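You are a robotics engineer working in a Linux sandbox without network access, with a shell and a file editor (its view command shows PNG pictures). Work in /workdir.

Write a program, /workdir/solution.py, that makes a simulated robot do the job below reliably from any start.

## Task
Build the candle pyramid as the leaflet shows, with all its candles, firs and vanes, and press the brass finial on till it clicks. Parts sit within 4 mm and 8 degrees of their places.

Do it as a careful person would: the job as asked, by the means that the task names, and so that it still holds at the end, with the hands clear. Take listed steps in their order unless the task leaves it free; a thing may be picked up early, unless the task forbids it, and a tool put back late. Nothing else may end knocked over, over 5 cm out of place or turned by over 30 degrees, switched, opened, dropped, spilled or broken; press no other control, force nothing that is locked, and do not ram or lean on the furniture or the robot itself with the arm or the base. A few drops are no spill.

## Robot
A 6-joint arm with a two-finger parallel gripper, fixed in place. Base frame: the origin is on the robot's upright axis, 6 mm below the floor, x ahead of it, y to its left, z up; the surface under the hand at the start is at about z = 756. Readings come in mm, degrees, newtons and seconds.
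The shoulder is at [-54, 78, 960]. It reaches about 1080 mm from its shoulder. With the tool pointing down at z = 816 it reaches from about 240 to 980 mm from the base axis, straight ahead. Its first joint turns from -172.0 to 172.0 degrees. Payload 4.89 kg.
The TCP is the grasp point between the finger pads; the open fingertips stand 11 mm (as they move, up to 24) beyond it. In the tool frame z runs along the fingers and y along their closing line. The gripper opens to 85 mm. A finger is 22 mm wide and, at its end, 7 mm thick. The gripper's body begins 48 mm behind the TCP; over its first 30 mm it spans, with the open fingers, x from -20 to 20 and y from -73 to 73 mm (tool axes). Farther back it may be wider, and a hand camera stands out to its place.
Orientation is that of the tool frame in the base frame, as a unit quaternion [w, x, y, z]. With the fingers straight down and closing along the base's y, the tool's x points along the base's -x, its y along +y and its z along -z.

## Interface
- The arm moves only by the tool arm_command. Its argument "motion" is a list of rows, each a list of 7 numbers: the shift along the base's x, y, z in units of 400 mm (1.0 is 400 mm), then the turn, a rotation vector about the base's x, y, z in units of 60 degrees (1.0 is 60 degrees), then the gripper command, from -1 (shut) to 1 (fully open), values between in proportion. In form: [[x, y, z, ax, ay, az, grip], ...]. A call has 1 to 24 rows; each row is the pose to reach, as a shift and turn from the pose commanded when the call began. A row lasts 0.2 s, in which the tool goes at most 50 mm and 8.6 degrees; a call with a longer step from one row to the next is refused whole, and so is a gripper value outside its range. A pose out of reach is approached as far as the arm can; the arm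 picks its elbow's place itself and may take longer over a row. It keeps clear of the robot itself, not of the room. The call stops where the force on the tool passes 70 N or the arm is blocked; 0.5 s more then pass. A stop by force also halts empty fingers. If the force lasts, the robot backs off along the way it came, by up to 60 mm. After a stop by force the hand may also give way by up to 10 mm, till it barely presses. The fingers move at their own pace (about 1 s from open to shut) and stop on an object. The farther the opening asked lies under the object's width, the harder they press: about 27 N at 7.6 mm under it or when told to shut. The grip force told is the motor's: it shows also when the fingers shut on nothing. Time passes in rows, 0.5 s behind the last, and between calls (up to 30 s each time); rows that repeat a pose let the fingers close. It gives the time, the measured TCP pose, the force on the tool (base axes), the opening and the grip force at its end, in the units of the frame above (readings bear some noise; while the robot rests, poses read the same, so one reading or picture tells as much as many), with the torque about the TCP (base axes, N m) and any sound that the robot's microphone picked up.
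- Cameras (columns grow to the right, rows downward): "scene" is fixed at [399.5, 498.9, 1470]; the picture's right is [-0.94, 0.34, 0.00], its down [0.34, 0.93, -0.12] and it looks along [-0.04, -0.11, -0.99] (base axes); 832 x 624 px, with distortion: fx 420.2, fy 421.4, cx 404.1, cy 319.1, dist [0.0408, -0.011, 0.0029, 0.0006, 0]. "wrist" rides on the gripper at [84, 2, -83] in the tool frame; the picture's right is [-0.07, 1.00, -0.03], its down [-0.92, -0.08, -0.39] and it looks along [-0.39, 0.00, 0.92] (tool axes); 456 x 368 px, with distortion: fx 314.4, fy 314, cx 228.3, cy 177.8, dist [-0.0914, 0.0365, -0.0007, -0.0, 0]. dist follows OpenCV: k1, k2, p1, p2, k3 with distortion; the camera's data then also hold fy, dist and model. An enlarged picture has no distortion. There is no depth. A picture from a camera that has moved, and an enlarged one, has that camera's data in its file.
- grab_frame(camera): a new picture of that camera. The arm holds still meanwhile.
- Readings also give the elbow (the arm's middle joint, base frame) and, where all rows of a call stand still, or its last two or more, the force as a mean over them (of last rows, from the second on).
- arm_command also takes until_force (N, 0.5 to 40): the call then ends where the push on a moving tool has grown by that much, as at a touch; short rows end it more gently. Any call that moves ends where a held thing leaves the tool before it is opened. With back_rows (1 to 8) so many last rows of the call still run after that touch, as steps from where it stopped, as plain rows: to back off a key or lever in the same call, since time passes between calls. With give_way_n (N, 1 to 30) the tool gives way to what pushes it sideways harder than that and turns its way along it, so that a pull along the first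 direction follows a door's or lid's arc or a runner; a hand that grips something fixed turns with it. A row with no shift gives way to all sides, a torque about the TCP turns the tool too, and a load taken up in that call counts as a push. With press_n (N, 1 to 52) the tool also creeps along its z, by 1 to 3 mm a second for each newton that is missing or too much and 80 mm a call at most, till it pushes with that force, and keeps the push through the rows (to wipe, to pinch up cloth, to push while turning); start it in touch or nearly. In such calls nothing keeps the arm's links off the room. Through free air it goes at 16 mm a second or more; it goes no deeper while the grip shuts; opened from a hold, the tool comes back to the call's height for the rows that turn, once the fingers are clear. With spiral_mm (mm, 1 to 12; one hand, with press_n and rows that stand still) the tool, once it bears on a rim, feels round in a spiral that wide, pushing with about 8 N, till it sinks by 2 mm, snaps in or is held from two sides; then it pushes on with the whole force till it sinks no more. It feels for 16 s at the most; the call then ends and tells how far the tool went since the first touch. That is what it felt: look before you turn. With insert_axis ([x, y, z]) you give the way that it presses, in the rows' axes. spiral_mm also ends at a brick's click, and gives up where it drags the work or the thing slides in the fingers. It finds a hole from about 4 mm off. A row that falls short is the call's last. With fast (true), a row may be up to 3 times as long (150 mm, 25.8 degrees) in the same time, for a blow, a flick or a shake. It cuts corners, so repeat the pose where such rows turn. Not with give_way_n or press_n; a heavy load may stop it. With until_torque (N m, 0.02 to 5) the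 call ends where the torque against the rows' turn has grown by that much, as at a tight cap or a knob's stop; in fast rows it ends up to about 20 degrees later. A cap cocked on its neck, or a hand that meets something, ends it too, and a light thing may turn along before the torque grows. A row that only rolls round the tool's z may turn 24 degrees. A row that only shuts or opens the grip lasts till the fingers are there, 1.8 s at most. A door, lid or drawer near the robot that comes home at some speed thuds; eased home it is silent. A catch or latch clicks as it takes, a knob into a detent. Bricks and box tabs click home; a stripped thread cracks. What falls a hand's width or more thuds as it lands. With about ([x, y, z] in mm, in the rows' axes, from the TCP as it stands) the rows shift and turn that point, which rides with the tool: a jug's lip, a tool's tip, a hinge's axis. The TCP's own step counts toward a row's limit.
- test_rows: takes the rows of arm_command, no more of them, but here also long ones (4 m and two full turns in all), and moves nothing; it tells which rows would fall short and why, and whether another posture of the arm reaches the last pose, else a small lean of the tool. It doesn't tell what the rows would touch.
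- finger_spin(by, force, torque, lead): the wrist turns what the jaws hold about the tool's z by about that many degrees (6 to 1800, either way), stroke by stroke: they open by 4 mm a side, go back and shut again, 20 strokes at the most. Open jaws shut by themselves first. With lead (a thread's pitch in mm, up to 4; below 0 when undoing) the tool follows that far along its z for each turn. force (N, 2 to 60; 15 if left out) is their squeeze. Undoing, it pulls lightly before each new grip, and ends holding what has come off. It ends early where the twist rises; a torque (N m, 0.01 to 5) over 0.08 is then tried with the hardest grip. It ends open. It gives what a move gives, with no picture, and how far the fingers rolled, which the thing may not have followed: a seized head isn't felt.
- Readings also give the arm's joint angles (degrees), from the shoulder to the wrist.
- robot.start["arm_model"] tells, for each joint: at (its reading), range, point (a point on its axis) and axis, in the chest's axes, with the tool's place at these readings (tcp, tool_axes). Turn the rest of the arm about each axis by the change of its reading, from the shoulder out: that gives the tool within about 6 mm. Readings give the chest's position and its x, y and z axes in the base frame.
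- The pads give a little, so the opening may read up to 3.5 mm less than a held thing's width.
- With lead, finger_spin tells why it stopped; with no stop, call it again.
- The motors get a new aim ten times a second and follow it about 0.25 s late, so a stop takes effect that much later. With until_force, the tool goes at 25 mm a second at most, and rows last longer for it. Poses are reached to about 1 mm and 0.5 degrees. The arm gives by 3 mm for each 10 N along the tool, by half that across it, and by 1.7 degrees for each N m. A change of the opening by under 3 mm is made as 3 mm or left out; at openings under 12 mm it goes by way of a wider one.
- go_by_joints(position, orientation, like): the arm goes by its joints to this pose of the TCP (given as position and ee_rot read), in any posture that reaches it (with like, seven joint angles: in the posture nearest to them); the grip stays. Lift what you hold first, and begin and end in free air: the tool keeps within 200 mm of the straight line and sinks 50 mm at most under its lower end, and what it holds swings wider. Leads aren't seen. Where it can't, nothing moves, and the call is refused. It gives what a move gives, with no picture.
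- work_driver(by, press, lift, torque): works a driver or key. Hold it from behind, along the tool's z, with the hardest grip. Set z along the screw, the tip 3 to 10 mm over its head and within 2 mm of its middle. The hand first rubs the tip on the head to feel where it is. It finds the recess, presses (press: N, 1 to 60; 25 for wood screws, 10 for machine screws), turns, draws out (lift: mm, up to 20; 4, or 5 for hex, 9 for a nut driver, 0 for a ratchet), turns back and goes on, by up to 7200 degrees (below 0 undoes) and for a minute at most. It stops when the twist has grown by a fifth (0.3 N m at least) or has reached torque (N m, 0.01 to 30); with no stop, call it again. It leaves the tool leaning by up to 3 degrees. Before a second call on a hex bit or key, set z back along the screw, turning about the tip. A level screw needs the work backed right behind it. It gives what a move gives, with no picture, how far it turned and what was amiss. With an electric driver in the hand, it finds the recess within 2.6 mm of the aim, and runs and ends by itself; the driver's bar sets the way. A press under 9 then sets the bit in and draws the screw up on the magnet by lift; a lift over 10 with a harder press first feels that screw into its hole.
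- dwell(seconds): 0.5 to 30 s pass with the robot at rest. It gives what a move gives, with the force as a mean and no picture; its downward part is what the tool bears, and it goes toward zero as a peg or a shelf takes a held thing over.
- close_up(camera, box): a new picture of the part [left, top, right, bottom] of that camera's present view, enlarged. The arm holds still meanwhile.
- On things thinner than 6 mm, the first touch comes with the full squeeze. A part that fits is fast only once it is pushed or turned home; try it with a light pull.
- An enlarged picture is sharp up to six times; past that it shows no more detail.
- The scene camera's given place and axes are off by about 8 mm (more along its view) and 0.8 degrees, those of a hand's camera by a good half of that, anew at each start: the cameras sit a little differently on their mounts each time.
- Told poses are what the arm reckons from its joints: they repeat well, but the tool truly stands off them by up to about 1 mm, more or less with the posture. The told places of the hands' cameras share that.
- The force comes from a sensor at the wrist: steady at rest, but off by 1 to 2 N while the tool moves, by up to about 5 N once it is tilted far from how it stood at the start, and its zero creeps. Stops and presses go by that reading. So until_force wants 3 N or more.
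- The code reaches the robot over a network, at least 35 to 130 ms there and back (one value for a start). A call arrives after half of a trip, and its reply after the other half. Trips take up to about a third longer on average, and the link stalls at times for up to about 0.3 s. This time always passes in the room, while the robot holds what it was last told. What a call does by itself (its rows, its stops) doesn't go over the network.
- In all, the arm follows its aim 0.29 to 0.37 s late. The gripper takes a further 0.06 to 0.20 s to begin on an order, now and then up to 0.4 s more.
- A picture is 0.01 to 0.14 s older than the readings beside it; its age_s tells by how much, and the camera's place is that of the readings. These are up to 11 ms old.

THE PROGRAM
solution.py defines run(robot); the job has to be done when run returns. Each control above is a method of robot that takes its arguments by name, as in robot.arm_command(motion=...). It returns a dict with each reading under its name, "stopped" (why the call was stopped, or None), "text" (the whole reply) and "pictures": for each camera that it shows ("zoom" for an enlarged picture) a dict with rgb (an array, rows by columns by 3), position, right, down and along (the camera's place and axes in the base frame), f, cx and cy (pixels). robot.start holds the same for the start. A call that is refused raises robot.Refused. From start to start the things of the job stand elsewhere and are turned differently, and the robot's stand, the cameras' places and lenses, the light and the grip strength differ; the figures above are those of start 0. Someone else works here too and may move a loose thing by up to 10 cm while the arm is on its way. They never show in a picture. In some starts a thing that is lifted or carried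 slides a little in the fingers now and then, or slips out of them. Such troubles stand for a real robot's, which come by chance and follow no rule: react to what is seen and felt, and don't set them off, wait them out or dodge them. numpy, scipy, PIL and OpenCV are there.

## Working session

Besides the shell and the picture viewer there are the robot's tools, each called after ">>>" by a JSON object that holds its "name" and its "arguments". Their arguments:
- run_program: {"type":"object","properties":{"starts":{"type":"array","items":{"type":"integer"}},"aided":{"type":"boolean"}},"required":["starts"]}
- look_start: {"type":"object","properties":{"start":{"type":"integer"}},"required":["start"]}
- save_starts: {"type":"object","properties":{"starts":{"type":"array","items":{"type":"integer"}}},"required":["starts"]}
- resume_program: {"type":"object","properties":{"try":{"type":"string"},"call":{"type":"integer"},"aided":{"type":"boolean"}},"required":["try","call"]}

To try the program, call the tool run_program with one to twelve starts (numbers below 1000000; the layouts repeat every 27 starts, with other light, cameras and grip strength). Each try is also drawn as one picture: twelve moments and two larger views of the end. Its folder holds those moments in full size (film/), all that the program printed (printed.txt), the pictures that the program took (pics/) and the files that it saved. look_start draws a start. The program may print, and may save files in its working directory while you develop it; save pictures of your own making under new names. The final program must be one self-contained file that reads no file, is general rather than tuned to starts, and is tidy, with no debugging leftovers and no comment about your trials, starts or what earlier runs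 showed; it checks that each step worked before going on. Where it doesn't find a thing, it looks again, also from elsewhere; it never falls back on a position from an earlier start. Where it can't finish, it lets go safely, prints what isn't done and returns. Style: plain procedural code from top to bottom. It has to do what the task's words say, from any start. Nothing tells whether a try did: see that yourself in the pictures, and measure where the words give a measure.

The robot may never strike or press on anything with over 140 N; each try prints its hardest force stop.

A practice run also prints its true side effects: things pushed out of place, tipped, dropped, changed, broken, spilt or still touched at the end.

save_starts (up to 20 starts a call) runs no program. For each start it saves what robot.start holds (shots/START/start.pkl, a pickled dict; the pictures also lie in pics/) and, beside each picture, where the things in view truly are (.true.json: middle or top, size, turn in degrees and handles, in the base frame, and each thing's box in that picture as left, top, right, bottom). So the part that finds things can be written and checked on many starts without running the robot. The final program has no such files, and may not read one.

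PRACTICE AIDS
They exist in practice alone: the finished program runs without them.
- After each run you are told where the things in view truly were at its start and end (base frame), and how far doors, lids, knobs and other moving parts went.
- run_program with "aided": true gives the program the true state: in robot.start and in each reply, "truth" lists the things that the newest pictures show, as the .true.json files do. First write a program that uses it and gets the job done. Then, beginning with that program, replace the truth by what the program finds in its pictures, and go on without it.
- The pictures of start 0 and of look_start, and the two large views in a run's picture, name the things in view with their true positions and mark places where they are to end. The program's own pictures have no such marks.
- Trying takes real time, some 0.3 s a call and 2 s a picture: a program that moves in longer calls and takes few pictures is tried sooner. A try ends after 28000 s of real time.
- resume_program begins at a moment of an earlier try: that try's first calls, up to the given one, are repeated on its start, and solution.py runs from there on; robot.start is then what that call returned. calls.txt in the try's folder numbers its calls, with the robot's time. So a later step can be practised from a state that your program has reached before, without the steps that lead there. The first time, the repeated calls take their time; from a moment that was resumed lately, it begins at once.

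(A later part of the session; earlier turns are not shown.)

```bash
cd /workdir && cat src/80_steps.py dev/hooks.py dev/lib.py dev/v.py dev/ed.py dev/t_plan.py dev/build.sh
```

```text
# ---------------------------------------------------------------- taking and placing parts

def go(goal):
    if not travel(goal):
        raise Mishap("the arm did not get to where it should")


def clear_of(thing, tool):
    """The pose on the way out from a grasp at which the fingertips are above the thing."""
    rise = corners_of(thing)[:, 2].max() + 15 - carry(tool, hand_corners(round(S["width"])))[:, 2].min()
    return shift(*way_out(tool) * max(rise, 30)) @ tool


def pick(thing, chosen):
    """Takes the thing with the planned grasp and lifts it clear; one that is cocked in a hole is set straight first."""
    set_grip(chosen["width"] + PLAY, 0)
    go(drawn_in(clear_of(thing, thing["pose"] @ chosen["grasp"]), 3))
    if not settle(thing, refit(thing, [snap(corners_of(thing), 8)], (2, 2, 0.1, 0.2, 0.2, 1), 2)):
        raise Mishap(f"a {forget(thing)} is not where it was")
    grasp = thing["pose"] @ chosen["grasp"]
    if creep(shift(*way_out(grasp) * 16) @ grasp, 5, 6) or creep(grasp, 2, 5):
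        raise Mishap(f"the fingers met something on the way to a {thing['kind']}")
    set_grip(chosen["width"] - 9, 2)
    if not -3.6 < S["width"] - chosen["width"] < 3:
        raise Mishap(f"the fingers did not close on the {thing['kind']} as they should")
    thing["in hand"] = inv(S["tool"]) @ thing["pose"]
    S["held"] = thing
    if "seat" in thing and thing["pose"][2, 2] > 0.95:
        seat = true_seat(thing["kind"], thing.pop("seat"))
        if norm(seat[:3, 3] - thing["pose"][:3, 3]) < 12:
            upright = turn_about(thing["pose"][:3, 3], np.degrees(np.cross(thing["pose"][:3, 2], Z)))
            move(line(S["aim"], upright @ S["aim"], 2), touching=True)
    move(line(S["aim"], drawn_in(shift(z=22) @ S["aim"], 2), 5))


def release():
    """Opens the fingers and backs off from the part."""
    thing, S["held"] = S["held"], None
    set_grip(S["width"] + PLAY + 0.5, 2)
    away = drawn_in(clear_of(thing, S["aim"]), 2)
    free = drawn_in(shift(*way_out(S["aim"]) * 18) @ S["aim"], 2)
    move(line(S["aim"], free, 6) + line(free, away, 15))


def best_turn(thing, place):
    """Of the turns that leave the held part alike, the one in which the hand best brings it to the place."""
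    turns = alike(thing["kind"])
    grasp, points = {"tool": inv(thing["in hand"]), "width": S["width"]}, near_obstacles(thing, place @ turns)
    for rise in (0, 2, 5):
        _, index = best_pose(shift(z=rise) @ place @ turns, grasp, points)
        if index is not None:
            return turns[index]
    raise Mishap(f"the {thing['kind']} sits too badly in the fingers to be placed")


def holding_at(pose, height=0.0):
    """The tool pose that has the held part this high over a pose."""
    return shift(z=height) @ pose @ inv(S["held"]["in hand"])


def offset_from(pose):
    """How far the held part is from a pose."""
    return S["tool"][:3, 3] - holding_at(pose)[:3, 3]


def put_down(thing, spot):
    check_hold()
    spot = spot @ best_turn(thing, spot)
    go(holding_at(spot, 20))
    check_hold()
    if not creep(holding_at(spot, 3), 4, 4):
        creep(holding_at(spot, -1), 0.5, 3)
    release()


def sight_seat(kind, hover):
    """Fits what carries a kind of part to pictures taken to the left and the right of the hand's way down."""
    hosts = built(*{"crossbar": ("shaft", "pillar"), "finial": ("hub", "shaft")}.get(kind, SEATS[kind][:1]))
    size, views = S["held"]["shape"]["radius"], [[] for _ in hosts]
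    below = [*(hover @ S["held"]["in hand"])[:2, 3], S["base"]["pose"][2, 3]]
    across = unit(hover[:3, 1] * [1, 1, 0]) * (35 + 0.4 * size)
    for side in sorted((across, -across), key=lambda way: way @ (hover - S["tool"])[:3, 3]):
        if travel_to_first((drawn_in(shift(*side + Z * rise) @ hover, 5) for rise in range(int(0.4 * size), 150, 15)), 14):
            for host, pictures in zip(hosts, views):
                pictures.append(snap([below], 50) if host is S["base"] else snap(corners_of(host), 6))
    seen = []
    for host, pictures in zip(hosts, views):
        slack = {"base": (2, 2, 0.7, 0, 0, 0.5), "turntable": (1, 1, 0.7, 0.3, 0.3, 15), "hub": (2, 2, 0.7, 4, 4, 15)}
        seen.append(settle(host, refit(host, pictures, slack.get(host["kind"], (1, 1, 0.5, 1, 1, 0)))))
    if not any(seen):
        raise Mishap(f"the {kind}'s seat is not where it was")


def ease_off(rise):
    """Takes the push off what the hand bears on, and rises that much more."""
    move(line(S["aim"], shift(z=max(0, (S["tool"] - S["aim"])[2, 3] + rise)) @ S["aim"], 6), 0, touching=True)


def feel_down(seat, step, unloaded, firm):
    """Lowers the held part step by step, giving way sideways, till it bears with that force or is past its seat."""
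    eased = 0
    for _ in range(60):
        push = S["force"] - unloaded
        bears, rubs = push[2] > firm, norm(push[:2]) > 1.3
        eased = eased + 1 if bears else 0
        if bears and not rubs or eased > 3 or offset_from(seat)[2] < -3:
            break
        move([shift(*np.clip(0.15 * push[:2], -1, 1) * rubs, 0 if bears else -step) @ S["aim"]], 0, touching=True)
    return offset_from(seat)


def work_in(seat, depth):
    """Lowers the held part into its seat. Where it lands on a rim, it is tried at the likeliest place beside."""
    grid = np.stack(np.meshgrid(*[np.arange(-4, 4.1, 0.2)] * 2, [0]), -1).reshape(-1, 3)
    offsets, even = carry(turn(Z * heading(S["tool"])), grid), 1 / (1 + norm(grid / [1.2, 0.8, 1]) ** 2)
    odds, gate, step = even, depth, np.clip(depth / 8, 1.2, 2.5)
    if creep(holding_at(seat, depth + 4), 5, 5):
        move([shift(z=4) @ S["aim"]])
        gate = offset_from(seat)[2] - 4
    unloaded = S["force"]
    for _ in range(16):
        aim = shift(*offsets[odds.argmax()]) @ seat
        move([holding_at(aim, gate + 3.5), holding_at(aim, gate + 1.5)])
        offset = feel_down(seat, step, unloaded, 3)
        if 2.5 < offset[2] < min(depth, 14) - 4:
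            offset = feel_down(seat, step, unloaded, 7)
        log("insert", S["held"]["kind"], grid[odds.argmax(), :2], "got", carry(turn(-Z * heading(S["tool"])), offset))  #DEV
        if offset[2] < max(3, 0.4 * min(depth, 14)):
            return
        log_pic(S["held"], "stuck")  #DEV
        odds = (even if offset[2] < gate - 4 else odds) * (1 - 0.97 * np.exp(-(norm((offsets - offset)[:, :2]) / 0.7) ** 4))
        gate = offset[2]
        ease_off(3.5)
    raise Mishap(f"the {S['held']['kind']} did not go in")


def insert(thing, number):
    """Brings the held part over its seat and lowers it till it is home."""
    kind, depth = thing["kind"], SEATS[thing["kind"]][2] * S["scale"]
    check_hold()
    spin = best_turn(thing, seat_pose(kind, number))
    sight_seat(kind, holding_at(seat_pose(kind, number) @ spin, depth + (45 if kind in ("hub", "turntable") else 15)))
    seat = seat_pose(kind, number) @ spin
    go(holding_at(seat, depth + 18))
    check_hold()
    S["clicked"] = False
    work_in(seat, depth)
    ease_off(-0.3)
    thing.update(built=True, seat=number)
    release()


def check_seated(thing):
    """Looks whether the part sits in its place; if not, it counts as loose again."""
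    kind, hubs = thing["kind"], built("hub") if thing["kind"] == "vane" else []
    views = close_views([thing, *hubs], heading(S["tool"]))
    seen = [locate(one, views) for one in (*hubs, thing)][-1]
    seat, anchor = true_seat(kind, thing["seat"]), 0 * Z if kind == "vane" else thing["shape"]["middle"]
    off = carry(thing["pose"], anchor) - carry(seat, anchor)
    tilt = abs(wrap(angle_between(thing["pose"][:3, 2], seat[:3, 2]), 180))
    log("seated", kind, (off @ seat[:3, :3]).round(2), "tilt %.1f" % tilt, "yaw %.1f" % bearing((inv(S["base"]["pose"]) @ thing["pose"])[:3, 0]))  #DEV
    if not seen or norm(off) > 3.5 or tilt > 7:
        thing["built"] = False
        raise Mishap(f"the {kind if seen else forget(thing)} is not in its place")


def add_part(kind):
    """Brings one part of this kind into the pyramid, or at least to where it can be taken better."""
    find_lost()
    if not loose(kind):
        set_grip(85)
        search(STEPS, overview(S["ground"]), *TABLE)
    for thing in sorted(loose(kind), key=lambda part: (part.get("tries", 0), abs(part["pose"][2, 2]))):
        chosen = plan_part(thing)
        if chosen:
            break
    if not loose(kind):
        raise Mishap(f"no {kind} can be found")
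    thing["tries"] = thing.get("tries", 0) + 1
    yaw = heading(thing["pose"] @ chosen["grasp"]) if chosen else facing(middle_of(thing), S["dice"].uniform(-100, 100))
    check_surroundings(thing, yaw)
    if not measure(thing, yaw):
        raise Mishap(f"a {forget(thing)} is not where it was")
    chosen = plan_part(thing)
    if not chosen:
        raise Mishap(f"the {kind} can't be taken where it is")
    log_plan(thing, chosen)  #DEV
    pick(thing, chosen)
    if "seat" in chosen:
        insert(thing, chosen["seat"])
        check_seated(thing)
    else:
        put_down(thing, chosen["spot"])
        if not measure(thing, facing(middle_of(thing))):
            raise Mishap(f"the {forget(thing)} did not stay where it was put")


def press_finial():
    """Presses on the finial's point with a fingertip of the shut hand, harder step by step, till it clicks."""
    point = top_of(built("finial")[0])
    touch = shift(*point) @ pointing_down(facing(point)) @ shift(0, 3, -fingertip(0))
    set_grip(0, 2)
    go(shift(z=12) @ touch)
    unloaded = S["force"]
    if not creep(shift(z=-5) @ touch, 1.5, 4):
        raise Mishap("the fingers did not meet the finial")
    for _ in range(25):
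        astray = (touch - S["tool"])[:3, 3]
        if S["clicked"] or (S["force"] - unloaded)[2] > 56 or astray[2] > 12:
            break
        move([shift(*0.7 * astray[:2], -2.5) @ S["aim"]], touching=True)
    ease_off(15)
    if not S["clicked"]:
        raise Mishap("the finial did not click")


def set_aside(thing):
    """Puts the held part down on a free spot, as it hangs in the fingers."""
    rest = resting(thing["kind"], shift(*-thing["pose"][:3, 3]) @ thing["pose"])
    spots = [spot for free in free_spots(thing, rest) for spot in free @ alike(thing["kind"]) if spot[2, 2] * rest[2, 2] >= 0]
    grasp = {"tool": inv(thing["in hand"]), "width": S["width"]}
    for rise in (0, 5, 15, 40):
        _, index = best_pose(shift(z=rise) @ np.reshape(spots, (-1, 4, 4)), grasp, obstacles(thing))
        if index is not None and travel(holding_at(spots[index], rise + 30)):
            break
    creep(shift(z=S["ground"][2, 3] - S["aim"][2, 3]) @ S["aim"], 2, 4)
    release()


def recover():
    """Gets the hand empty and up in free air."""
    for _ in range(3):
        try:
            if S["held"]:
                move(climb(S["aim"], 70))
                set_aside(S["held"])
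            else:
                set_grip(max(S["grip"], S["width"] + PLAY * (S["width"] > S["grip"] + 1)))
            move(climb(S["aim"], 50, way_out(S["aim"])))
            return
        except Mishap as trouble:
            print(f"While letting go, {trouble}.")


def finial_ready():
    """Whether the finial stands upright where the hand can take it once the vanes are on."""
    return any(finial["pose"][2, 2] > 0.98 and norm((finial["pose"] - S["base"]["pose"])[:2, 3]) > ROTOR_ROOM
               for finial in loose("finial"))


def persist(action, done, attempts):
    """Repeats an action till its work is done. Tells whether it is."""
    S["setbacks"] = 0
    for _ in range(attempts):
        if done():
            break
        try:
            log_state(getattr(action, "args", ["press"])[0])  #DEV
            action()
            S["setbacks"] = 0
        except Mishap as trouble:
            print(f"Setback: {trouble}.")
            S["setbacks"] += 1
            recover()
    return done()


def build():
    """Does the leaflet's steps in their order, as far as they can be done."""
    for kind, count in STEPS.items():
        if kind in ("crossbar", "hub", "vane") and free_seats(kind):
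            persist(functools.partial(add_part, "finial"), finial_ready, 3)
        if not persist(functools.partial(add_part, kind), lambda: not free_seats(kind), 2 * count + 4):
            return
    persist(press_finial, lambda: S["clicked"], 3)


def run(robot):
    start = robot.start
    S.update(robot=robot, lenses=start.get("pictures"), grip=85.0, held=None, things=[], lost=[], setbacks=0,
             clicked=False, dice=np.random.default_rng(0))
    if resumed(robot): return finish()  #DEV
    note(start)
    read_arm(start)
    S["aim"] = S["tool"]
    S["mount"] = S["told mount"] = inv(S["tool"]) @ camera_pose(start["pictures"]["wrist"])
    if not survey():
        print("Not done: the pyramid's base was not found, so nothing is built.")
        return
    finish()


def finish():
    build()
    recover()
    undone = [kind for kind in STEPS if free_seats(kind)] or ["the finial's click"] * (not S["clicked"])
    print(f"Not done: {', '.join(undone)}." if undone else "The pyramid is built.")


import pickle, time, os
np.set_printoptions(suppress=True, linewidth=200, precision=2)
DEV = dict(n=0, t0=time.time(), t=0, calls=0)
def log(*a):
    with open('log.txt', 'a') as f: print(f"[{DEV['t']:.0f}|{time.time()-DEV['t0']:.0f}|c{DEV['calls']}]", *a, file=f)
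_print = print
def print(*a, **k):
    _print(*a, **k)
    if not k: log('PRINT', *a)
class Counting:
    def __init__(s, r): s.r = r; s.Refused = r.Refused; s.start = r.start
    def __getattr__(s, n):
        def f(**k):
            DEV['calls'] += 1; return getattr(s.r, n)(**k)
        return f
def log_reply(r, o, aim, touching):
    DEV['t'] = r['time']
    extra = {k: v for k, v in r.items() if k not in ('time','position','ee_rot','force','torque','grip_width','grasp_force','joint angles','elbow','chest position','chest axes','text','pictures','stopped','mean force','truth') and not k.startswith('joints allow') and 'as much as was asked' not in str(v)}
    if o or extra or r['stopped'] or touching and S['held']:
        log('  mv', o or '', np.array(r['position']), 'e', (S['tool'] - aim)[:3, 3].round(1), 'F', S['force'], 'T', r['torque'], 'w', r['grip_width'], (r['stopped'] or '')[:60], str(extra)[:400] if extra else '')
def slim(v): return {k: v[k] for k in ('rgb','f','centre','eye','tool','width','distance')}
def bare(t): return {k: v for k, v in t.items() if k != 'shape'}
def dump(tag, **k):
    DEV['n'] += 1; os.makedirs('d', exist_ok=True)
    pickle.dump(dict(k, tag=tag, scale=S['scale'], ground=S['ground'], things=[bare(t) for t in S['things']]), open(f"d/{DEV['n']:03d}.pkl", 'wb')); return f"#{DEV['n']}"
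def delta(a, b, R=np.eye(3)):
    return f"d{(middle_of(b)-middle_of(a))@R} r{(turn_between(a['pose'], b['pose'])@R).round(1)} s{b['support']:.2f}"
def log_fit(t, f, views):
    if len(views) == 1 and views[0]['f'] < 340 and f['merit'] > .3 and not t['built']: return
    log(dump('fit', views=[slim(v) for v in views], before=bare(t), found=bare(f)), 'fit', t['kind'], len(views), delta(t, f), f"m{f['merit']:.2f} n{f['shown']:.0f} tilt{angle_between(f['pose'][:3,2],Z):.1f} z{(f['pose'][2,3]-S['ground'][2,3])/S['scale']:.1f}")
def log_hold(t, firm, slid, f, views):
    R = S['tool'][:3, :3]
    log(dump('hold', views=[slim(v) for v in views], before=bare(t), found=bare(f)), 'hold', delta(t, firm, R), '| slid', delta(t, slid, R), '' if f['pose'] is firm['pose'] else 'SLID '+delta(t, f, R), f"m{f['merit']:.2f}")
def log_pic(t, tag):
    v = snap([t['pose'][:3, 3] if t['pose'][2, 2] > 0 else carry(t['pose'], 2*t['shape']['middle'])], {'crossbar': 90, 'hub': 45, 'turntable': 60}.get(t['kind'], 22))
    log(dump(tag, views=[slim(v)], found=bare(t), before=bare(t)), tag)
def log_search(kind, views):
    log(dump('search', views=[slim(v) for v in views]), 'search', kind, [(carry(inv(S['ground']), middle_of(t)).round(), round(t['merit'], 2)) for t in loose(kind)])
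def log_plan(t, c):
    T = t['pose'] @ c['grasp']
    log('plan', t['kind'], carry(inv(S['ground']), middle_of(t)).round(), f"cost {c['cost']:.0f} w {c['width']:.1f} lean {angle_between(T[:3,2],-Z):.0f} seat {c.get('seat')} tip", carry(c['grasp'], Z*fingertip(c['width'])).round(1))
def log_state(kind):
    st = {k: v for k, v in S.items() if k not in ('robot', 'shapes', 'things', 'base', 'lost')}
    os.makedirs('st', exist_ok=True)
    pickle.dump(dict(st, things=[bare(t) for t in S['things']], lost=[bare(t) for t in S['lost']]), open(f"st/{DEV['calls']}.pkl", 'wb')); log('=====', kind)
def resumed(robot):
    S['robot'] = Counting(robot)
    if robot.start['time'] < 1: return False
    path = open('/workdir/dev/resume.txt').read().strip(); S.update(pickle.load(open(path, 'rb'))); make_shapes(S['scale'])
    DEV['calls'] = int(os.path.basename(path)[:-4])
    for t in S['things'] + S['lost']: t['shape'] = S['shapes'][t['kind']]
    S['base'] = S['things'][0]; note(robot.start); S.setdefault('aim', S['tool']); return True
import glob,pickle,json,time,sys,os
for _f in sorted(glob.glob('/workdir/src/*.py')): exec(compile(open(_f).read(),_f,'exec'))
np.set_printoptions(suppress=True,linewidth=200,precision=2)
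def load(start):
    D=pickle.load(open(sorted(glob.glob(f'/workdir/runs/*_start{start}/survey.pkl'))[-1],'rb')); S.clear(); S.update(D['S']); return D
def mont(ims,cols,w=456,out='/workdir/dev/a.png',names=None):
    ims=[cv2.resize(i,(w,int(i.shape[0]*w/i.shape[1])),interpolation=cv2.INTER_AREA) for i in ims]; h=max(i.shape[0] for i in ims)
    M=np.zeros((h*(-(-len(ims)//cols)),w*cols,3),np.uint8)
    for k,i in enumerate(ims):
        i=np.ascontiguousarray(i); cv2.putText(i,str(names[k] if names else k),(3,12),0,0.42,(255,255,0),1,cv2.LINE_AA)
        M[h*(k//cols):h*(k//cols)+i.shape[0],w*(k%cols):w*(k%cols+1)]=i
    cv2.imwrite(out,M[...,::-1])
def loadc(start):
    """calibrated survey"""
    D=pickle.load(open(f'/workdir/cache/c{start}.pkl','rb')); S.clear(); S.update(D['S']); [v.update(distance=330) for v in D['V']+D['B']]; return D
def pmap(f,xs):
    import multiprocessing as mp
    cv2.setNumThreads(1)
    with mp.Pool(2) as p: return p.map(f,xs,1)
def overlay(view,things,around=(),k=2,crop=None):
    im=cv2.resize(view['rgb'],None,fx=k,fy=k,interpolation=cv2.INTER_CUBIC)
    for t in things:
        ch,tr=visible_edges(view,t,[a for a in around if a is not t],500)
        for p,w in zip(project(view,carry(t['pose'],t['shape']['points'][ch]))[0],tr):
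            cv2.circle(im,tuple((((p+.5)*k-.5)*16).astype(int).tolist()),12,(0,255,0) if w==1 else (0,255,255),-1,cv2.LINE_AA,4)
    if crop is not None:
        p=project(view,corners_of(crop))[0]*k; c=(p.min(0)+p.max(0))/2; r=int(np.ptp(p,axis=0).max()*.6+8*k)
        im=cv2.getRectSubPix(im,(2*r,2*r),tuple(np.clip(c,0,np.array(im.shape[1::-1])-1).tolist()))
    return im
shapes=make_shapes
def loads(start):
    D=loadc(start); S.update(pickle.load(open(f'/workdir/cache/s{start}.pkl','rb'))); return D
def best_views(V,t,n):
    ok=[v for v in V if in_picture(v,project(v,middle_of(t)[None])[0],20)[0] and not hidden(v,middle_of(t)[None],[])[0]]
    return sorted(ok,key=lambda v:norm(v['eye'][:3,3]-middle_of(t)))[:n]
def upto(s,kind):
    D=loads(s); S.update(dice=np.random.default_rng(0),setbacks=0,held=None)
    for f in (grasps,hand_boxes,hand_corners): f.cache_clear()
    for k in STEPS:
        if k==kind: break
        for n,t in enumerate(loose(k)): t.update(pose=seat_pose(k,n),seat=n,built=True)
    return D
def desc(g): T=g['tool']; return f"c{g['cost']:.0f} p{np.degrees(np.arcsin(T[0,2])):.0f} r{np.degrees(np.arctan2(T[1,2],-T[2,2])):.0f} tip{carry(T,Z*fingertip(g['width'])).round(1)} w{g['width']:.1f}"
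def why(t,poses,G=None,n=4):
    pts=near_obstacles(t,poses); R=[]
    for g in G or grasps(t['kind']):
        T=poses@g['tool']; c=strain(T)
        for k in np.flatnonzero(c<np.inf):
            w=g['width']; cs=carry(T[k],np.vstack([hand_corners(round(w)),hand_corners(round(w+PLAY))])); gr=over_ground(cs).min()
            if gr<0: R.append((gr-1,gr,0,0,0,g,T[k])); continue
            b=pts[pts[:,2]>cs[:,2].min()]
            a=min(gap(T[k],w,pts),gap(T[k],w+PLAY,pts)); room=min(gap(shift(*way_out(T[k])*r)@T[k],w+PLAY,b) for r in (0,12,28,50,80)) if a>0 else 0
            ag=arm_gap(T[k],b) if room>0 else 0
            R.append((min(gr,a,room,ag/10)+.01*min(gr,2),gr,a,room,ag,g,T[k]))
    print(' reachable',len(R))
    for r in sorted(R,key=lambda r:-r[0])[:n]: print('  ground %.1f gap %.1f room %.1f arm %.0f'%r[1:5],desc(r[5]),'lean %.0f'%angle_between(r[6][:3,2],-Z))
"""v.py RUN COLS WIDTH n[:view][r] ... -> dev/a.png ; r = raw"""
exec(open('/workdir/dev/lib.py').read())
def getd(run,n):
    d=pickle.load(open(glob.glob(f'/workdir/runs/{run}*/d/{int(n):03d}.pkl')[0],'rb'))
    if S.get('scale')!=d['scale']: make_shapes(d['scale'])
    for t in d['things']+[d[k] for k in ('before','found') if k in d]: t['shape']=S['shapes'][t['kind']]
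    S.update(ground=d['ground'],things=d['things'],base=d['things'][0],lost=[],held=None)
    if 'found' in d:
        d['me']=min((t for t in d['things'] if t['kind']==d['found']['kind']),key=lambda t:abs(t['pose']-d['before']['pose']).sum()); d['around']=others(d['me'])
    if d['views']: S['mount']=inv(d['views'][0]['tool'])@d['views'][0]['eye']
    return d
if __name__=='__main__' and sys.argv[0].endswith('v.py'):
    run,cols,w=sys.argv[1],int(sys.argv[2]),int(sys.argv[3]); ims=[];nm=[]
    for a in sys.argv[4:]:
        if '_' in a: run=a; continue
        raw=a.endswith('r'); a=a.rstrip('r'); n,*k=a.split(':'); d=getd(run,n)
        for v in ([d['views'][int(k[0])]] if k else d['views']):
            T=[] if raw else [d['found']] if d['tag'] in('fit','hold') else d['things']
            ims.append(overlay(v,T,d.get('around',d['things'])+([d['me']] if 'me' in d and len(T)>1 else []))); nm.append(f"{n} {d['tag']}")
    mont(ims,cols,w,names=nm)
import re
def sub(f,a,b,n=1):
    p=f'/workdir/src/{f}.py' if '/' not in f else '/workdir/'+f; s=open(p).read(); assert s.count(a)>=1,(f,a); assert n==0 or s.count(a)==n,(f,a,s.count(a)); open(p,'w').write(s.replace(a,b))
def fn(f,name,text):
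    """replace a whole top-level function"""
    p=f'/workdir/src/{f}.py'; s=open(p).read(); m=re.search(r'^def %s\(.*?(?=^\n\n\S|\n\n\Z|\Z)'%name,s,re.S|re.M); assert m,(f,name)
    e=m.end(); rest=s[e:].lstrip('\n'); t=text.strip('\n')
    open(p,'w').write(s[:m.start()]+(t+'\n\n\n' if t else '')+rest)
exec(open('/workdir/dev/lib.py').read())
def one(s):
    D=loads(s); S.update(dice=np.random.default_rng(0),setbacks=0,held=None); msg=f'{s}'; t0=time.time()
    for f in (grasps,hand_boxes,hand_corners): f.cache_clear()
    for kind in STEPS:
        msg+=' '+kind[:3]+':'
        for _ in range(STEPS[kind]+2):
            if not loose(kind): break
            P=[(p,t) for t in loose(kind) for p in [plan_part(t)] if p]
            if not P: msg+='NONE'; t=loose(kind)[0]; p=dict(seat=free_seats(kind)[0])
            else:
                p,t=(max if kind=='vane' else min)(P,key=lambda x:x[0]['cost']); l=angle_between((t['pose']@p['grasp'])[:3,2],-Z)
                msg+=f"{p['cost']:.0f}"+(f"/{l:.0f}" if l>7 else '')+','
            if 'spot' in p: t['pose']=p['spot']
            else: t.update(pose=seat_pose(kind,p['seat']),seat=p['seat'],built=True)
    return msg+f' t{time.time()-t0:.0f}'
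print('\n'.join(pmap(one,[int(a) for a in sys.argv[1:]] or range(108,135))))
#!/bin/bash
# build.sh -> dev build with logging; build.sh final -> stripped build
cd /workdir
if [ "$1" = final ]; then cat src/*.py | grep -v '#DEV$'; else cat src/*.py dev/hooks.py "$@"; fi | python3 -c "import sys; sys.stdout.write(sys.stdin.read().rstrip()+'\n')" > solution.py; python3 -m py_compile solution.py && wc -l solution.py
```

```bash
cd /workdir && ls runs/015_start135 && grep -n "did not go in" runs/015_start135/log.txt | head -2 && awk '/=====/{n++} n==3' runs/015_start135/log.txt | cut -c1-190 | grep -v "mv  \[" | head -80
```

```text
calls.txt
d
film
film.png
log.txt
pics
printed.txt
solution.py
st
226:[388|766|c325] PRINT Setback: the candle did not go in.
[198|342|c135] ===== candle
[202|346|c137] #15 fit shaft 1 d[0.22 0.08 0.  ] r[-0.   0.1  0. ] s0.43 m0.15 n7 tilt0.1 z0.2
[207|350|c141] #16 fit candle 2 d[ 0.45 -0.36 -0.05] r[-0.3  0.1  1.9] s0.85 m0.85 n101 tilt0.1 z-0.2
[207|351|c141] plan candle [212.  20.  38.] cost 5 w 13.2 lean 0 seat 2 tip [ 0.  -0.  32.8]
[211|355|c144] #17 fit candle 1 d[ 0.15 -0.1   0.01] r[ 0. -0.  0.] s0.87 m0.87 n50 tilt0.1 z-0.2
[214|356|c145]   mv {'until_force': 6} [760.  376.5 836.6] e [0.3 0.3 0.3] F [-0.3  0.3  0.3] T [-0.02, -0.04, -0.01] w 20.1  
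[217|358|c146]   mv {'until_force': 5} [759.6 376.2 819.8] e [-0.1 -0.  -0.5] F [0.1 0.2 0.1] T [-0.02, 0.02, 0.0] w 20.1  
[220|366|c149] #18 hold d[ 0.32 -0.15  0.35] r[ 0.1  0.3 -0.1] s0.80 | slid d[ 0.21 -0.16  0.54] r[0.1 0.5 0.1] s0.83  m0.80
[226|373|c153] #19 fit base 2 d[0.08 0.14 0.03] r[ 0.   0.  -0.1] s0.66 m0.66 n103 tilt0.0 z18.0
[227|375|c155] #20 hold d[-0.12  0.18 -0.1 ] r[ 0.  -0.1 -0.1] s0.80 | slid d[-0.04  0.18 -0.2 ] r[-0.  -0.2  0.1] s0.82  m0.80
[229|376|c156]   mv {'until_force': 5} [634.7 381.4 854.4] e [ 0.4 -0.1 -0. ] F [0.  0.3 0.7] T [-0.02, -0.01, -0.01] w 13.3  
[241|402|c169] insert candle [0. 0.] got [ 0.12  0.16 -0.12]
[250|413|c176] #21 fit candle 2 d[-0.24 -0.11  0.16] r[ 0.1 -0.1  0.7] s0.84 m0.84 n101 tilt0.1 z18.1
[250|413|c176] seated candle [-0.19 -0.08  0.04] tilt 0.1 yaw 76.0
```

```bash
cd /workdir && awk '/=====/{n++} n==4' runs/015_start144/log.txt | cut -c1-200 | head -70
```

```text
[276|475|c193] ===== candle
[279|478|c195] #27 fit pillar 1 d[0. 0. 0.] r[0. 0. 0.] s0.00 m0.00 n0 tilt0.2 z-0.9
[284|483|c199] #28 fit candle 2 d[ 0.05 -0.12  0.28] r[ 0.1  0.  -4.9] s0.82 m0.54 n103 tilt0.2 z-0.7
[284|483|c199] plan candle [ 216. -137.   38.] cost 3 w 13.5 lean 0 seat 2 tip [ 0.  0. 34.]
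[289|487|c202] #29 fit candle 1 d[-0.09 -0.26  0.01] r[ 0.   0.1 -0. ] s0.85 m0.58 n52 tilt0.3 z-0.7
[291|489|c203]   mv {'until_force': 6} [597.4 505.2 827.2] e [0.1 0.5 0.2] F [-0.3 -0.3  1. ] T [0.02, -0.04, -0.02] w 21.2  
[294|492|c204]   mv {'until_force': 5} [597.5 504.7 810.7] e [ 0.3 -0.  -0.3] F [0.1 0.3 0.9] T [-0.04, 0.04, -0.01] w 21.2  
[298|500|c207] #30 hold d[-0.3  -0.77 -0.24] r[-0.5  0.1 -0.1] s0.68 | slid d[-2.64 -0.65  2.42] r[-0.4  1.5  0.2] s0.69  m0.51
[302|506|c211] #31 fit base 2 d[-0.53 -0.48  0.06] r[ 0.  0. -0.] s0.71 m0.71 n102 tilt0.0 z17.7
[304|509|c213] #32 hold d[-0.1   0.31  0.02] r[ 0.1 -0.1 -0.3] s0.64 | slid d[-2.62  0.44  2.95] r[ 0.2  1.5 -0.2] s0.65  m0.48
[306|511|c214]   mv {'until_force': 5} [446.  611.2 845.7] e [-0.8  0.2 -0.1] F [ 0.2 -0.3  0.9] T [0.04, 0.05, -0.02] w 13.3  
[309|513|c216]   mv  [446.7 611.3 841.5] e [-0.   0.3 -0. ] F [ 0.1 -0.4  0.8] T [0.05, 0.04, 0.0] w 13.3  
[310|515|c217]   mv  [446.7 611.3 840.2] e [-0.   0.3  0.4] F [ 0.4 -0.5  1.1] T [0.06, 0.06, -0.01] w 13.3  
[310|517|c218]   mv  [446.8 611.3 838.5] e [0.1 0.3 0.4] F [ 0.3 -0.8  1.8] T [0.05, 0.03, -0.02] w 13.3  
[311|520|c219]   mv  [446.8 611.  837.1] e [ 0.1 -0.   0.6] F [ 0.2 -0.5  2.3] T [0.0, 0.03, -0.02] w 13.3  
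[312|522|c220]   mv  [447.1 611.  835.4] e [ 0.4 -0.   0.6] F [ 0.3 -0.4  3. ] T [-0.01, 0.04, -0.01] w 13.3  
[313|525|c221]   mv  [446.6 611.  834.2] e [-0.1 -0.   1.1] F [ 0.2 -0.3  3.1] T [-0.02, 0.05, -0.03] w 13.3  
[314|527|c222]   mv  [446.9 611.  832.2] e [ 0.2 -0.   0.8] F [ 0.2 -0.1  3.9] T [-0.03, 0.02, -0.01] w 13.3  
[315|530|c223]   mv  [446.9 610.8 831. ] e [ 0.2 -0.2  1.3] F [ 0.  -0.2  3.6] T [0.03, -0.01, -0.01] w 13.3  
[316|533|c224]   mv  [446.7 610.9 828.6] e [-0.  -0.1  0.6] F [0.1 0.1 3.7] T [0.0, 0.02, -0.02] w 13.3  
[317|535|c225]   mv  [446.7 610.9 828.2] e [-0.  -0.1  1.9] F [ 0.1 -0.3  5.7] T [0.01, 0.04, -0.01] w 13.3  
[317|535|c225] insert candle [0. 0.] got [-0.12 -0.04 -0.09]
[318|538|c226]   mv  [446.7 610.9 828.2] e [-0.  -0.1  0.3] F [ 0.1 -0.1  4.3] T [0.04, 0.0, -0.01] w 13.3  
[325|548|c232] #33 fit candle 2 d[-0.21  0.46 -0.41] r[-0.1 -0.1 -0.6] s0.84 m0.63 n100 tilt0.2 z17.2
[325|548|c232] seated candle [-0.18  0.42 -0.5 ] tilt 0.2 yaw 14.3
```

```bash
cd /workdir && awk '/=====/{n++} n==4' runs/015_start135/log.txt | cut -c1-190 | head -75
```

```text
[250|413|c176] ===== candle
[253|416|c178] #22 fit fir 1 d[0. 0. 0.] r[0. 0. 0.] s0.00 m0.00 n0 tilt0.7 z-8.5
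[258|420|c182] #23 fit candle 2 d[ 0.5  -0.19 -0.22] r[-0.1 -0.2 -1.2] s0.88 m0.88 n101 tilt0.1 z-0.1
[258|421|c182] plan candle [212. -24.  38.] cost 3 w 13.2 lean 0 seat 1 tip [ 0.   0.  32.8]
[261|424|c185] #24 fit candle 1 d[0.17 0.12 0.01] r[-0.   0.  -0.1] s0.86 m0.86 n50 tilt0.1 z-0.1
[264|426|c186]   mv {'until_force': 6} [749.9 333.5 836.3] e [-0.  -0.1 -0.1] F [ 0.1 -0.2  0.6] T [0.05, 0.02, 0.01] w 20.1  
[267|428|c187]   mv {'until_force': 5} [750.  333.6 820.8] e [0.1 0.  0.4] F [ 0.7  1.  -0.2] T [-0.11, 0.1, -0.01] w 20.1  
[270|435|c190] #25 hold d[ 0.03  0.3  -0.03] r[0.1 0.3 0.1] s0.86 | slid d[ 0.02  0.31 -0.02] r[0.1 0.3 0.1] s0.86  m0.86
[276|442|c194] #26 fit base 2 d[-0.26 -0.09  0.  ] r[-0.  -0.   0.1] s0.71 m0.71 n100 tilt0.0 z18.0
[277|444|c196] #27 hold d[ 0.07 -0.06  0.17] r[0.1 0.  0.3] s0.71 | slid d[-2.6   0.04  3.03] r[ 0.1  1.8 -0.1] s0.74  m0.71
[279|446|c197]   mv {'until_force': 5} [480.8 508.5 855.3] e [-0.3  0.1  0. ] F [-0.4  0.4  0. ] T [-0.05, -0.05, -0.01] w 13.3  
[281|448|c199]   mv  [480.7 508.5 851.3] e [-0.2  0.1  0.3] F [-0.2  0.1 -0.2] T [0.01, -0.04, 0.01] w 13.3  
[282|449|c200]   mv  [480.8 508.3 849.5] e [-0.1 -0.1  0.2] F [ 0.1 -0.2  1.2] T [0.06, -0.01, 0.0] w 13.3  
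[282|452|c201]   mv  [480.9 508.5 848.7] e [-0.   0.1  1. ] F [ 0.4 -0.3  3. ] T [0.04, 0.05, 0.0] w 13.3  
[283|454|c202]   mv  [480.9 508.6 848.1] e [-0.   0.2  2.1] F [ 0.4 -0.6  4.3] T [0.05, 0.08, 0.01] w 13.3  
[283|454|c202] insert candle [0. 0.] got [-0.05  0.26 10.01]
[283|454|c203] #28 stuck
[284|457|c204]   mv  [480.9 508.3 850.3] e [-0.  -0.1 -1.3] F [ 1.2 -0.7 -3.1] T [0.01, 0.06, -0.01] w 13.3  
[286|463|c206]   mv  [481.8 508.9 848.9] e [-0.   0.2  1.2] F [-0.5 -0.8  2.8] T [0.07, 0.04, -0.02] w 13.3  
[287|466|c207]   mv  [481.8 508.9 848.4] e [-0.   0.2  2.3] F [-0.3 -0.5  4.1] T [0.09, 0.02, -0.01] w 13.3  
[287|466|c207] insert candle [ 0.8 -0.2] got [ 0.87  0.01 10.31]
[287|466|c208] #29 stuck
[288|468|c209]   mv  [481.8 509.  852.8] e [-0.   0.3  0.9] F [0.1 0.1 0. ] T [0.01, 0.01, -0.01] w 13.3  
[291|472|c211]   mv  [480.9 508.  849.8] e [0.2 0.2 1.4] F [0.9 0.4 1.6] T [0.08, 0.08, -0.01] w 13.3  
[292|474|c212]   mv  [481.1 508.2 848.6] e [0.4 0.4 1.8] F [0.9 0.4 2.8] T [0.04, 0.11, 0.0] w 13.3  
[292|476|c213]   mv  [481.  508.2 847.5] e [0.3 0.4 2.4] F [0.8 0.3 4.7] T [0.07, 0.1, -0.01] w 13.3  
[292|476|c213] insert candle [-0.8 -0.2] got [-0.18 -0.13  9.41]
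[292|477|c214] #30 stuck
[293|479|c215]   mv  [480.9 507.4 850.3] e [ 0.2 -0.4 -0.7] F [ 1.3 -0.3 -3.9] T [-0.04, 0.04, -0.01] w 13.3  
[296|485|c217]   mv  [480.1 507.5 847.5] e [-0.3 -0.2  0.4] F [ 1.1 -0.4 -1.5] T [0.03, 0.17, 0.0] w 13.3  
[296|488|c218]   mv  [480.5 507.5 847.5] e [-0.2 -0.   2. ] F [-1.5 -0.5  2.5] T [0.01, 0.29, -0.01] w 13.3  
[297|490|c219]   mv  [480.6 507.7 847. ] e [0.1 0.3 3.2] F [-0.6 -0.5  5.6] T [0.01, 0.19, 0.0] w 13.3  
[298|493|c220]   mv  [480.9 507.9 846.2] e [0.4 0.5 4. ] F [-0.6 -0.7  6.6] T [0.01, 0.19, 0.0] w 13.3  
[299|495|c221]   mv  [480.8 507.9 845.2] e [0.3 0.5 4.7] F [-2.  -0.6  8.5] T [-0.1, 0.14, -0.01] w 13.3  
[300|498|c222]   mv  [480.8 507.9 845.2] e [0.5 0.6 4.7] F [-1.9 -0.5  8.3] T [-0.08, 0.13, -0.01] w 13.3  
[301|500|c223]   mv  [480.6 507.7 845.2] e [0.6 0.6 4.7] F [-0.4  0.8  8. ] T [0.01, 0.04, -0.01] w 13.3  
[301|500|c223] insert candle [-1.   0.2] got [-0.79 -0.33  7.11]
[301|501|c224] #31 stuck
[302|505|c225]   mv  [480.2 507.1 847.8] e [ 0.2 -0.  -0.9] F [ 0.6  0.2 -3.9] T [-0.07, 0.02, 0.0] w 13.3  
[304|512|c227]   mv  [480.  508.6 845.3] e [-0.1  0.4  0.3] F [ 0.4 -0.2 -2.6] T [0.07, 0.11, 0.01] w 13.3  
[305|515|c228]   mv  [480.  508.6 845.2] e [-0.1  0.4  1.8] F [ 0.3 -0.6  2.2] T [0.06, 0.15, -0.01] w 13.3  
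[306|517|c229]   mv  [480.  508.6 845.2] e [-0.1  0.4  3.5] F [ 0.  -0.7  5.2] T [0.06, 0.16, -0.01] w 13.3  
[307|519|c230]   mv  [480.  508.7 845. ] e [-0.1  0.5  4.9] F [-0.7 -1.3  8.9] T [0.03, 0.17, -0.01] w 13.3  
[308|522|c231]   mv  [480.  508.7 845. ] e [-0.1  0.8  4.9] F [-0.6 -1.3  8.9] T [0.04, 0.19, -0.02] w 13.3  
[309|524|c232]   mv  [480.1 508.4 844.9] e [0.  0.7 4.8] F [-0.9  0.5  8.8] T [0.1, 0.15, -0.01] w 13.3  
[309|524|c232] insert candle [-1.   0.6] got [-0.83  0.52  6.81]
[309|525|c233] #32 stuck
[310|529|c234]   mv  [480.2 507.4 848.2] e [ 0.1 -0.3 -0.2] F [-0.5  0.7 -3.6] T [0.06, 0.14, -0.03] w 13.3  
[312|536|c236]   mv  [481.7 508.1 845. ] e [-0.1  0.2  0.2] F [-0.2  0.4 -2.3] T [-0.02, 0.06, -0.01] w 13.3  
[313|538|c237]   mv  [481.7 508.1 845. ] e [-0.1  0.2  1.8] F [-0.2  0.1  2.1] T [-0.04, 0.09, -0.01] w 13.3  
[314|540|c238]   mv  [481.7 508.1 845. ] e [-0.1  0.2  3.5] F [-0.7 -0.1  5. ] T [-0.05, 0.06, -0.01] w 13.3  
[315|543|c239]   mv  [481.7 508.1 844.8] e [-0.1  0.2  4.9] F [-1.2 -0.8  8.7] T [-0.06, 0.11, -0.01] w 13.3  
[316|545|c240]   mv  [481.7 508.1 844.8] e [-0.   0.4  4.9] F [-1.1 -0.6  8.9] T [-0.08, 0.12, 0.0] w 13.3  
[316|545|c240] insert candle [ 0.4 -0.8] got [ 0.35 -0.6   6.71]
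[316|546|c241] #33 stuck
[317|550|c242]   mv  [482.  507.6 848.6] e [ 0.3 -0.1  0.3] F [ 1.2 -0.3 -3.9] T [-0.04, 0.06, -0.02] w 13.3  
[319|556|c244]   mv  [480.9 509.7 845.2] e [-0.2  0.1  0.4] F [-0.6  0.3 -1.3] T [0.04, 0.04, 0.01] w 13.3  
[320|559|c245]   mv  [480.9 509.7 845.2] e [-0.2  0.1  2. ] F [-0.3  0.   2.6] T [-0.01, 0.09, -0.01] w 13.3  
[321|561|c246]   mv  [480.9 509.8 845.2] e [-0.2  0.2  3.7] F [-0.4 -0.3  5.2] T [-0.01, 0.1, -0.01] w 13.3  
[321|564|c247]   mv  [480.9 509.8 845. ] e [-0.2  0.2  5.1] F [-1.  -0.9  9.2] T [-0.03, 0.14, 0.0] w 13.3  
[322|566|c248]   mv  [481.  509.8 845. ] e [0.  0.4 5.1] F [-1.  -0.9  9.1] T [-0.02, 0.14, -0.01] w 13.3  
[323|569|c249]   mv  [481.  509.6 844.9] e [0.1 0.3 5. ] F [-1.2  0.9  9.1] T [0.05, 0.14, -0.01] w 13.3  
[323|569|c249] insert candle [0.6 1. ] got [0.59 1.04 6.81]
[323|570|c250] #34 stuck
[324|574|c251]   mv  [480.7 508.4 848.4] e [-0.2 -0.9  0. ] F [ 1.  -0.2 -3.9] T [-0.02, 0.08, -0.03] w 13.3  
[326|580|c253]   mv  [479.2 507.4 845.4] e [-0.4 -0.1  0.6] F [ 0.1  0.8 -3. ] T [0.0, 0.1, 0.0] w 13.3  
[327|583|c254]   mv  [479.5 507.5 845.1] e [-0.1  0.   1.9] F [0.3 0.2 2.3] T [0.03, 0.11, -0.01] w 13.3  
[328|585|c255]   mv  [479.5 507.6 845.1] e [-0.1  0.1  3.6] F [-0.2 -0.2  5.1] T [0.0, 0.1, -0.01] w 13.3  
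[329|588|c256]   mv  [479.5 507.6 845. ] e [-0.1  0.1  5.1] F [-0.8 -0.7  9.4] T [-0.04, 0.15, -0.02] w 13.3  
[329|588|c256] insert candle [-1.6  0. ] got [-1.77  0.19  6.91]
[329|588|c257] #35 stuck
[330|592|c258]   mv  [479.7 507.4 848.5] e [ 0.1 -0.1  0. ] F [ 0.9 -0.5 -3.4] T [-0.04, 0.01, -0.02] w 13.3  
[333|599|c260]   mv  [482.8 509.5 845.3] e [0.2 0.1 0.5] F [-0.1  0.6 -2.6] T [0.0, 0.08, 0.0] w 13.3  
[333|601|c261]   mv  [482.8 509.5 845.3] e [0.2 0.1 2.1] F [-0.2  0.2  0.1] T [0.0, 0.07, -0.01] w 13.3  
[334|604|c262]   mv  [482.8 509.5 845.3] e [0.2 0.1 3.8] F [-0.6 -0.6  4.7] T [-0.02, 0.13, -0.01] w 13.3  
```

```bash
cd /workdir && grep -n "PRINT" runs/015_start144/log.txt | head -5; grep -v "mv  \[" runs/015_start144/log.txt | cut -c1-200 | awk '/=====/{n++} n>=1 && n<=3' | head -60
```

```text
32:[166|306|c104] PRINT Setback: the candle is not in its place.
122:[351|591|c251] PRINT Setback: the candle's seat is not where it was.
138:[438|688|c305] PRINT Setback: a candle is not where it was.
152:[514|788|c350] PRINT Setback: the candle's seat is not where it was.
167:[597|940|c391] PRINT Setback: the candle's seat is not where it was.
[57|183|c43] ===== candle
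[96|209|c49] #1 fit finial 2 d[-2.45  1.74 -3.84] r[ 3.5  2.4 -0.4] s0.66 m0.98 n105 tilt90.2 z8.8
[100|214|c53] #2 fit pillar 2 d[ 0.52 -0.03 -0.1 ] r[-0.1  0.2  1. ] s0.52 m0.65 n98 tilt0.2 z-0.9
[106|219|c57] #3 fit fir 2 d[0.18 0.16 1.61] r[-0.1 -0.3 -1. ] s0.63 m0.79 n119 tilt1.1 z0.8
[112|228|c61] #4 fit candle 2 d[ 0.91  0.   -0.37] r[-0.2 -0.2  0.4] s0.85 m0.59 n101 tilt0.3 z-0.5
[117|233|c65] #5 fit candle 2 d[ 0.49  0.41 -0.96] r[ 0.   0.3 -7.3] s0.84 m0.53 n104 tilt0.3 z-1.0
[123|238|c69] #6 fit candle 2 d[ 0.77 -0.25  0.38] r[-0.  -0.4 -1.3] s0.86 m0.56 n101 tilt0.3 z0.2
[123|239|c69] plan candle [217. -71.  39.] cost 3 w 13.5 lean 0 seat 3 tip [ 0.  0. 34.]
[128|242|c72] #7 fit candle 1 d[-0.05  0.03  0.  ] r[-0. -0.  0.] s0.86 m0.58 n50 tilt0.2 z0.2
[131|244|c73]   mv {'until_force': 6} [585.4 570.  827.9] e [0.4 0.1 0. ] F [0.4 0.2 1.3] T [-0.03, 0.08, -0.01] w 20.4  
[133|247|c74]   mv {'until_force': 5} [585.3 569.6 811.9] e [ 0.3 -0.3  0. ] F [ 0.2 -0.2  1.1] T [0.02, 0.05, -0.02] w 20.4  
[137|255|c77] #8 hold d[ 0.27 -0.73  0.26] r[-0.2 -0.  -0.2] s0.65 | slid d[ 0.01 -0.78  0.64] r[-0.2  0.2 -0. ] s0.73 SLID d[ 0.01 -0.78  0.64] r[-0.2  0.2 -0. ] s0.73 m0.55
[142|262|c81] #9 fit base 2 d[0.27 0.53 0.02] r[ 0.  -0.   0.1] s0.65 m0.59 n99 tilt0.0 z18.0
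[143|264|c83] #10 hold d[-0.14 -0.09  0.02] r[ 0.2 -0.2 -0.4] s0.63 | slid d[-2.66  0.02  2.97] r[ 0.2  1.4 -0.1] s0.65  m0.47
[145|266|c84]   mv {'until_force': 5} [270.6 575.6 847. ] e [ 0.4 -0.3 -0.3] F [0.2 0.2 1.1] T [-0.03, 0.05, -0.03] w 13.3  
[150|275|c89] insert candle [0. 0.] got [ 0.21 -0.4   9.49]
[150|276|c90] #11 stuck
[157|296|c97] insert candle [-0.4  0.2] got [0.16 0.76 5.19]
[166|306|c104] #12 fit candle 2 d[-0.32  0.35 -0.27] r[-0.1 -0.  -4. ] s0.81 m0.61 n102 tilt0.2 z23.1
[166|306|c104] seated candle [-0.63  0.93  4.92] tilt 0.2 yaw 11.1
[166|306|c104] PRINT Setback: the candle is not in its place.
[169|308|c106] ===== candle
[171|311|c108] #13 fit crossbar 1 d[-1.57  1.26  0.03] r[2.  1.  2.9] s0.42 m0.29 n48 tilt7.3 z-0.2
[175|315|c112] #14 fit pillar 2 d[ 0.18  0.18 -0.07] r[-0.3  0.2 -0.7] s0.63 m0.79 n98 tilt0.2 z-1.2
[180|320|c116] #15 fit candle 2 d[0.31 0.08 0.13] r[-0.5  0.3  2. ] s0.85 m0.73 n104 tilt0.2 z-0.3
[180|321|c116] plan candle [188.  23.  39.] cost 4 w 13.5 lean 0 seat 1 tip [-0.  0. 34.]
[185|325|c119] #16 fit candle 1 d[-0.28 -0.08 -0.  ] r[ 0.  -0.1  0. ] s0.84 m0.60 n52 tilt0.2 z-0.3
[188|327|c120]   mv {'until_force': 6} [538.1 656.9 827.4] e [0.4 0.  0. ] F [0.  0.2 1.2] T [-0.02, 0.01, -0.03] w 20.1  
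[191|329|c121]   mv {'until_force': 5} [538.1 656.3 811.5] e [ 0.4 -0.5  0.1] F [0.3 0.4 1. ] T [-0.04, 0.09, -0.03] w 20.1  
[195|338|c124] #17 hold d[ 0.18 -0.17  0.29] r[0.5 0.1 0.1] s0.66 | slid d[-2.44  0.01  3.41] r[0.6 1.8 0.2] s0.70  m0.52
[201|347|c128] #18 fit base 2 d[-0.21  0.13 -0.71] r[-0.  -0.  -0.3] s0.69 m0.64 n103 tilt0.0 z17.3
[202|350|c130] #19 hold d[ 0.17 -0.07  0.29] r[-0.2  0.3  0.1] s0.60 | slid d[-2.43  0.15  3.42] r[-0.   2.   0.2] s0.67  m0.45
[204|351|c131]   mv {'until_force': 5} [251.9 666.8 846.3] e [ 0.2 -0.3 -0.3] F [-0.3 -0.1  0.8] T [-0.01, -0.01, 0.01] w 13.3  
[216|380|c143] insert candle [0. 0.] got [ 0.24 -0.25  0.  ]
[225|393|c150] #20 fit candle 2 d[-0.74  0.09  0.08] r[ 0.2 -0.1 -3.7] s0.81 m0.61 n101 tilt0.2 z17.4
[225|393|c150] seated candle [-0.31  0.16  0.08] tilt 0.2 yaw -93.9
[225|393|c150] ===== candle
[233|400|c156] #21 fit candle 2 d[-0.08  0.02 -0.28] r[ 0.  -0.  -1.9] s0.85 m0.61 n100 tilt0.3 z-0.7
[233|401|c156] plan candle [217. -25.  38.] cost 3 w 13.5 lean 0 seat 0 tip [ 0.  0. 34.]
[237|405|c159] #22 fit candle 1 d[0.36 0.15 0.01] r[-0. -0. -0.] s0.84 m0.64 n50 tilt0.2 z-0.7
[239|407|c160]   mv {'until_force': 6} [576.3 615.  827.2] e [-0.3  0.3  0.3] F [ 0.5 -0.2  0.8] T [0.04, 0.11, -0.03] w 20.1  
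[242|408|c161]   mv {'until_force': 5} [576.3 614.8 811.2] e [-0.3  0.   0.3] F [0.4 0.1 1.3] T [0.0, 0.08, -0.02] w 20.1  
[246|418|c164] #23 hold d[ 0.04 -0.17  0.02] r[0.3 0.3 0.1] s0.68 | slid d[-2.31 -0.01  2.77] r[0.4 1.9 0.2] s0.66  m0.51
[251|425|c168] #24 fit base 2 d[-0.09 -0.2   0.35] r[0.  0.  0.1] s0.76 m0.75 n107 tilt0.0 z17.6
[252|427|c170] #25 hold d[-0.03  0.05  0.18] r[-0.2 -0.3 -0.1] s0.60 | slid d[-2.54  0.28  3.12] r[-0.   1.4  0. ] s0.67  m0.45
[254|429|c171]   mv {'until_force': 5} [429.7 701.3 846.6] e [ 0.4 -0.8 -0.1] F [0.2 0.1 1. ] T [-0.01, 0.04, -0.03] w 13.6  
[268|464|c186] insert candle [0. 0.] got [ 0.13 -0.22 -0.4 ]
[276|475|c193] #26 fit candle 2 d[-0.41  0.25  0.09] r[-0.1  0.1 -0.7] s0.82 m0.61 n100 tilt0.1 z17.3
[276|475|c193] seated candle [-0.49 -0.36 -0.31] tilt 0.1 yaw 14.0
```

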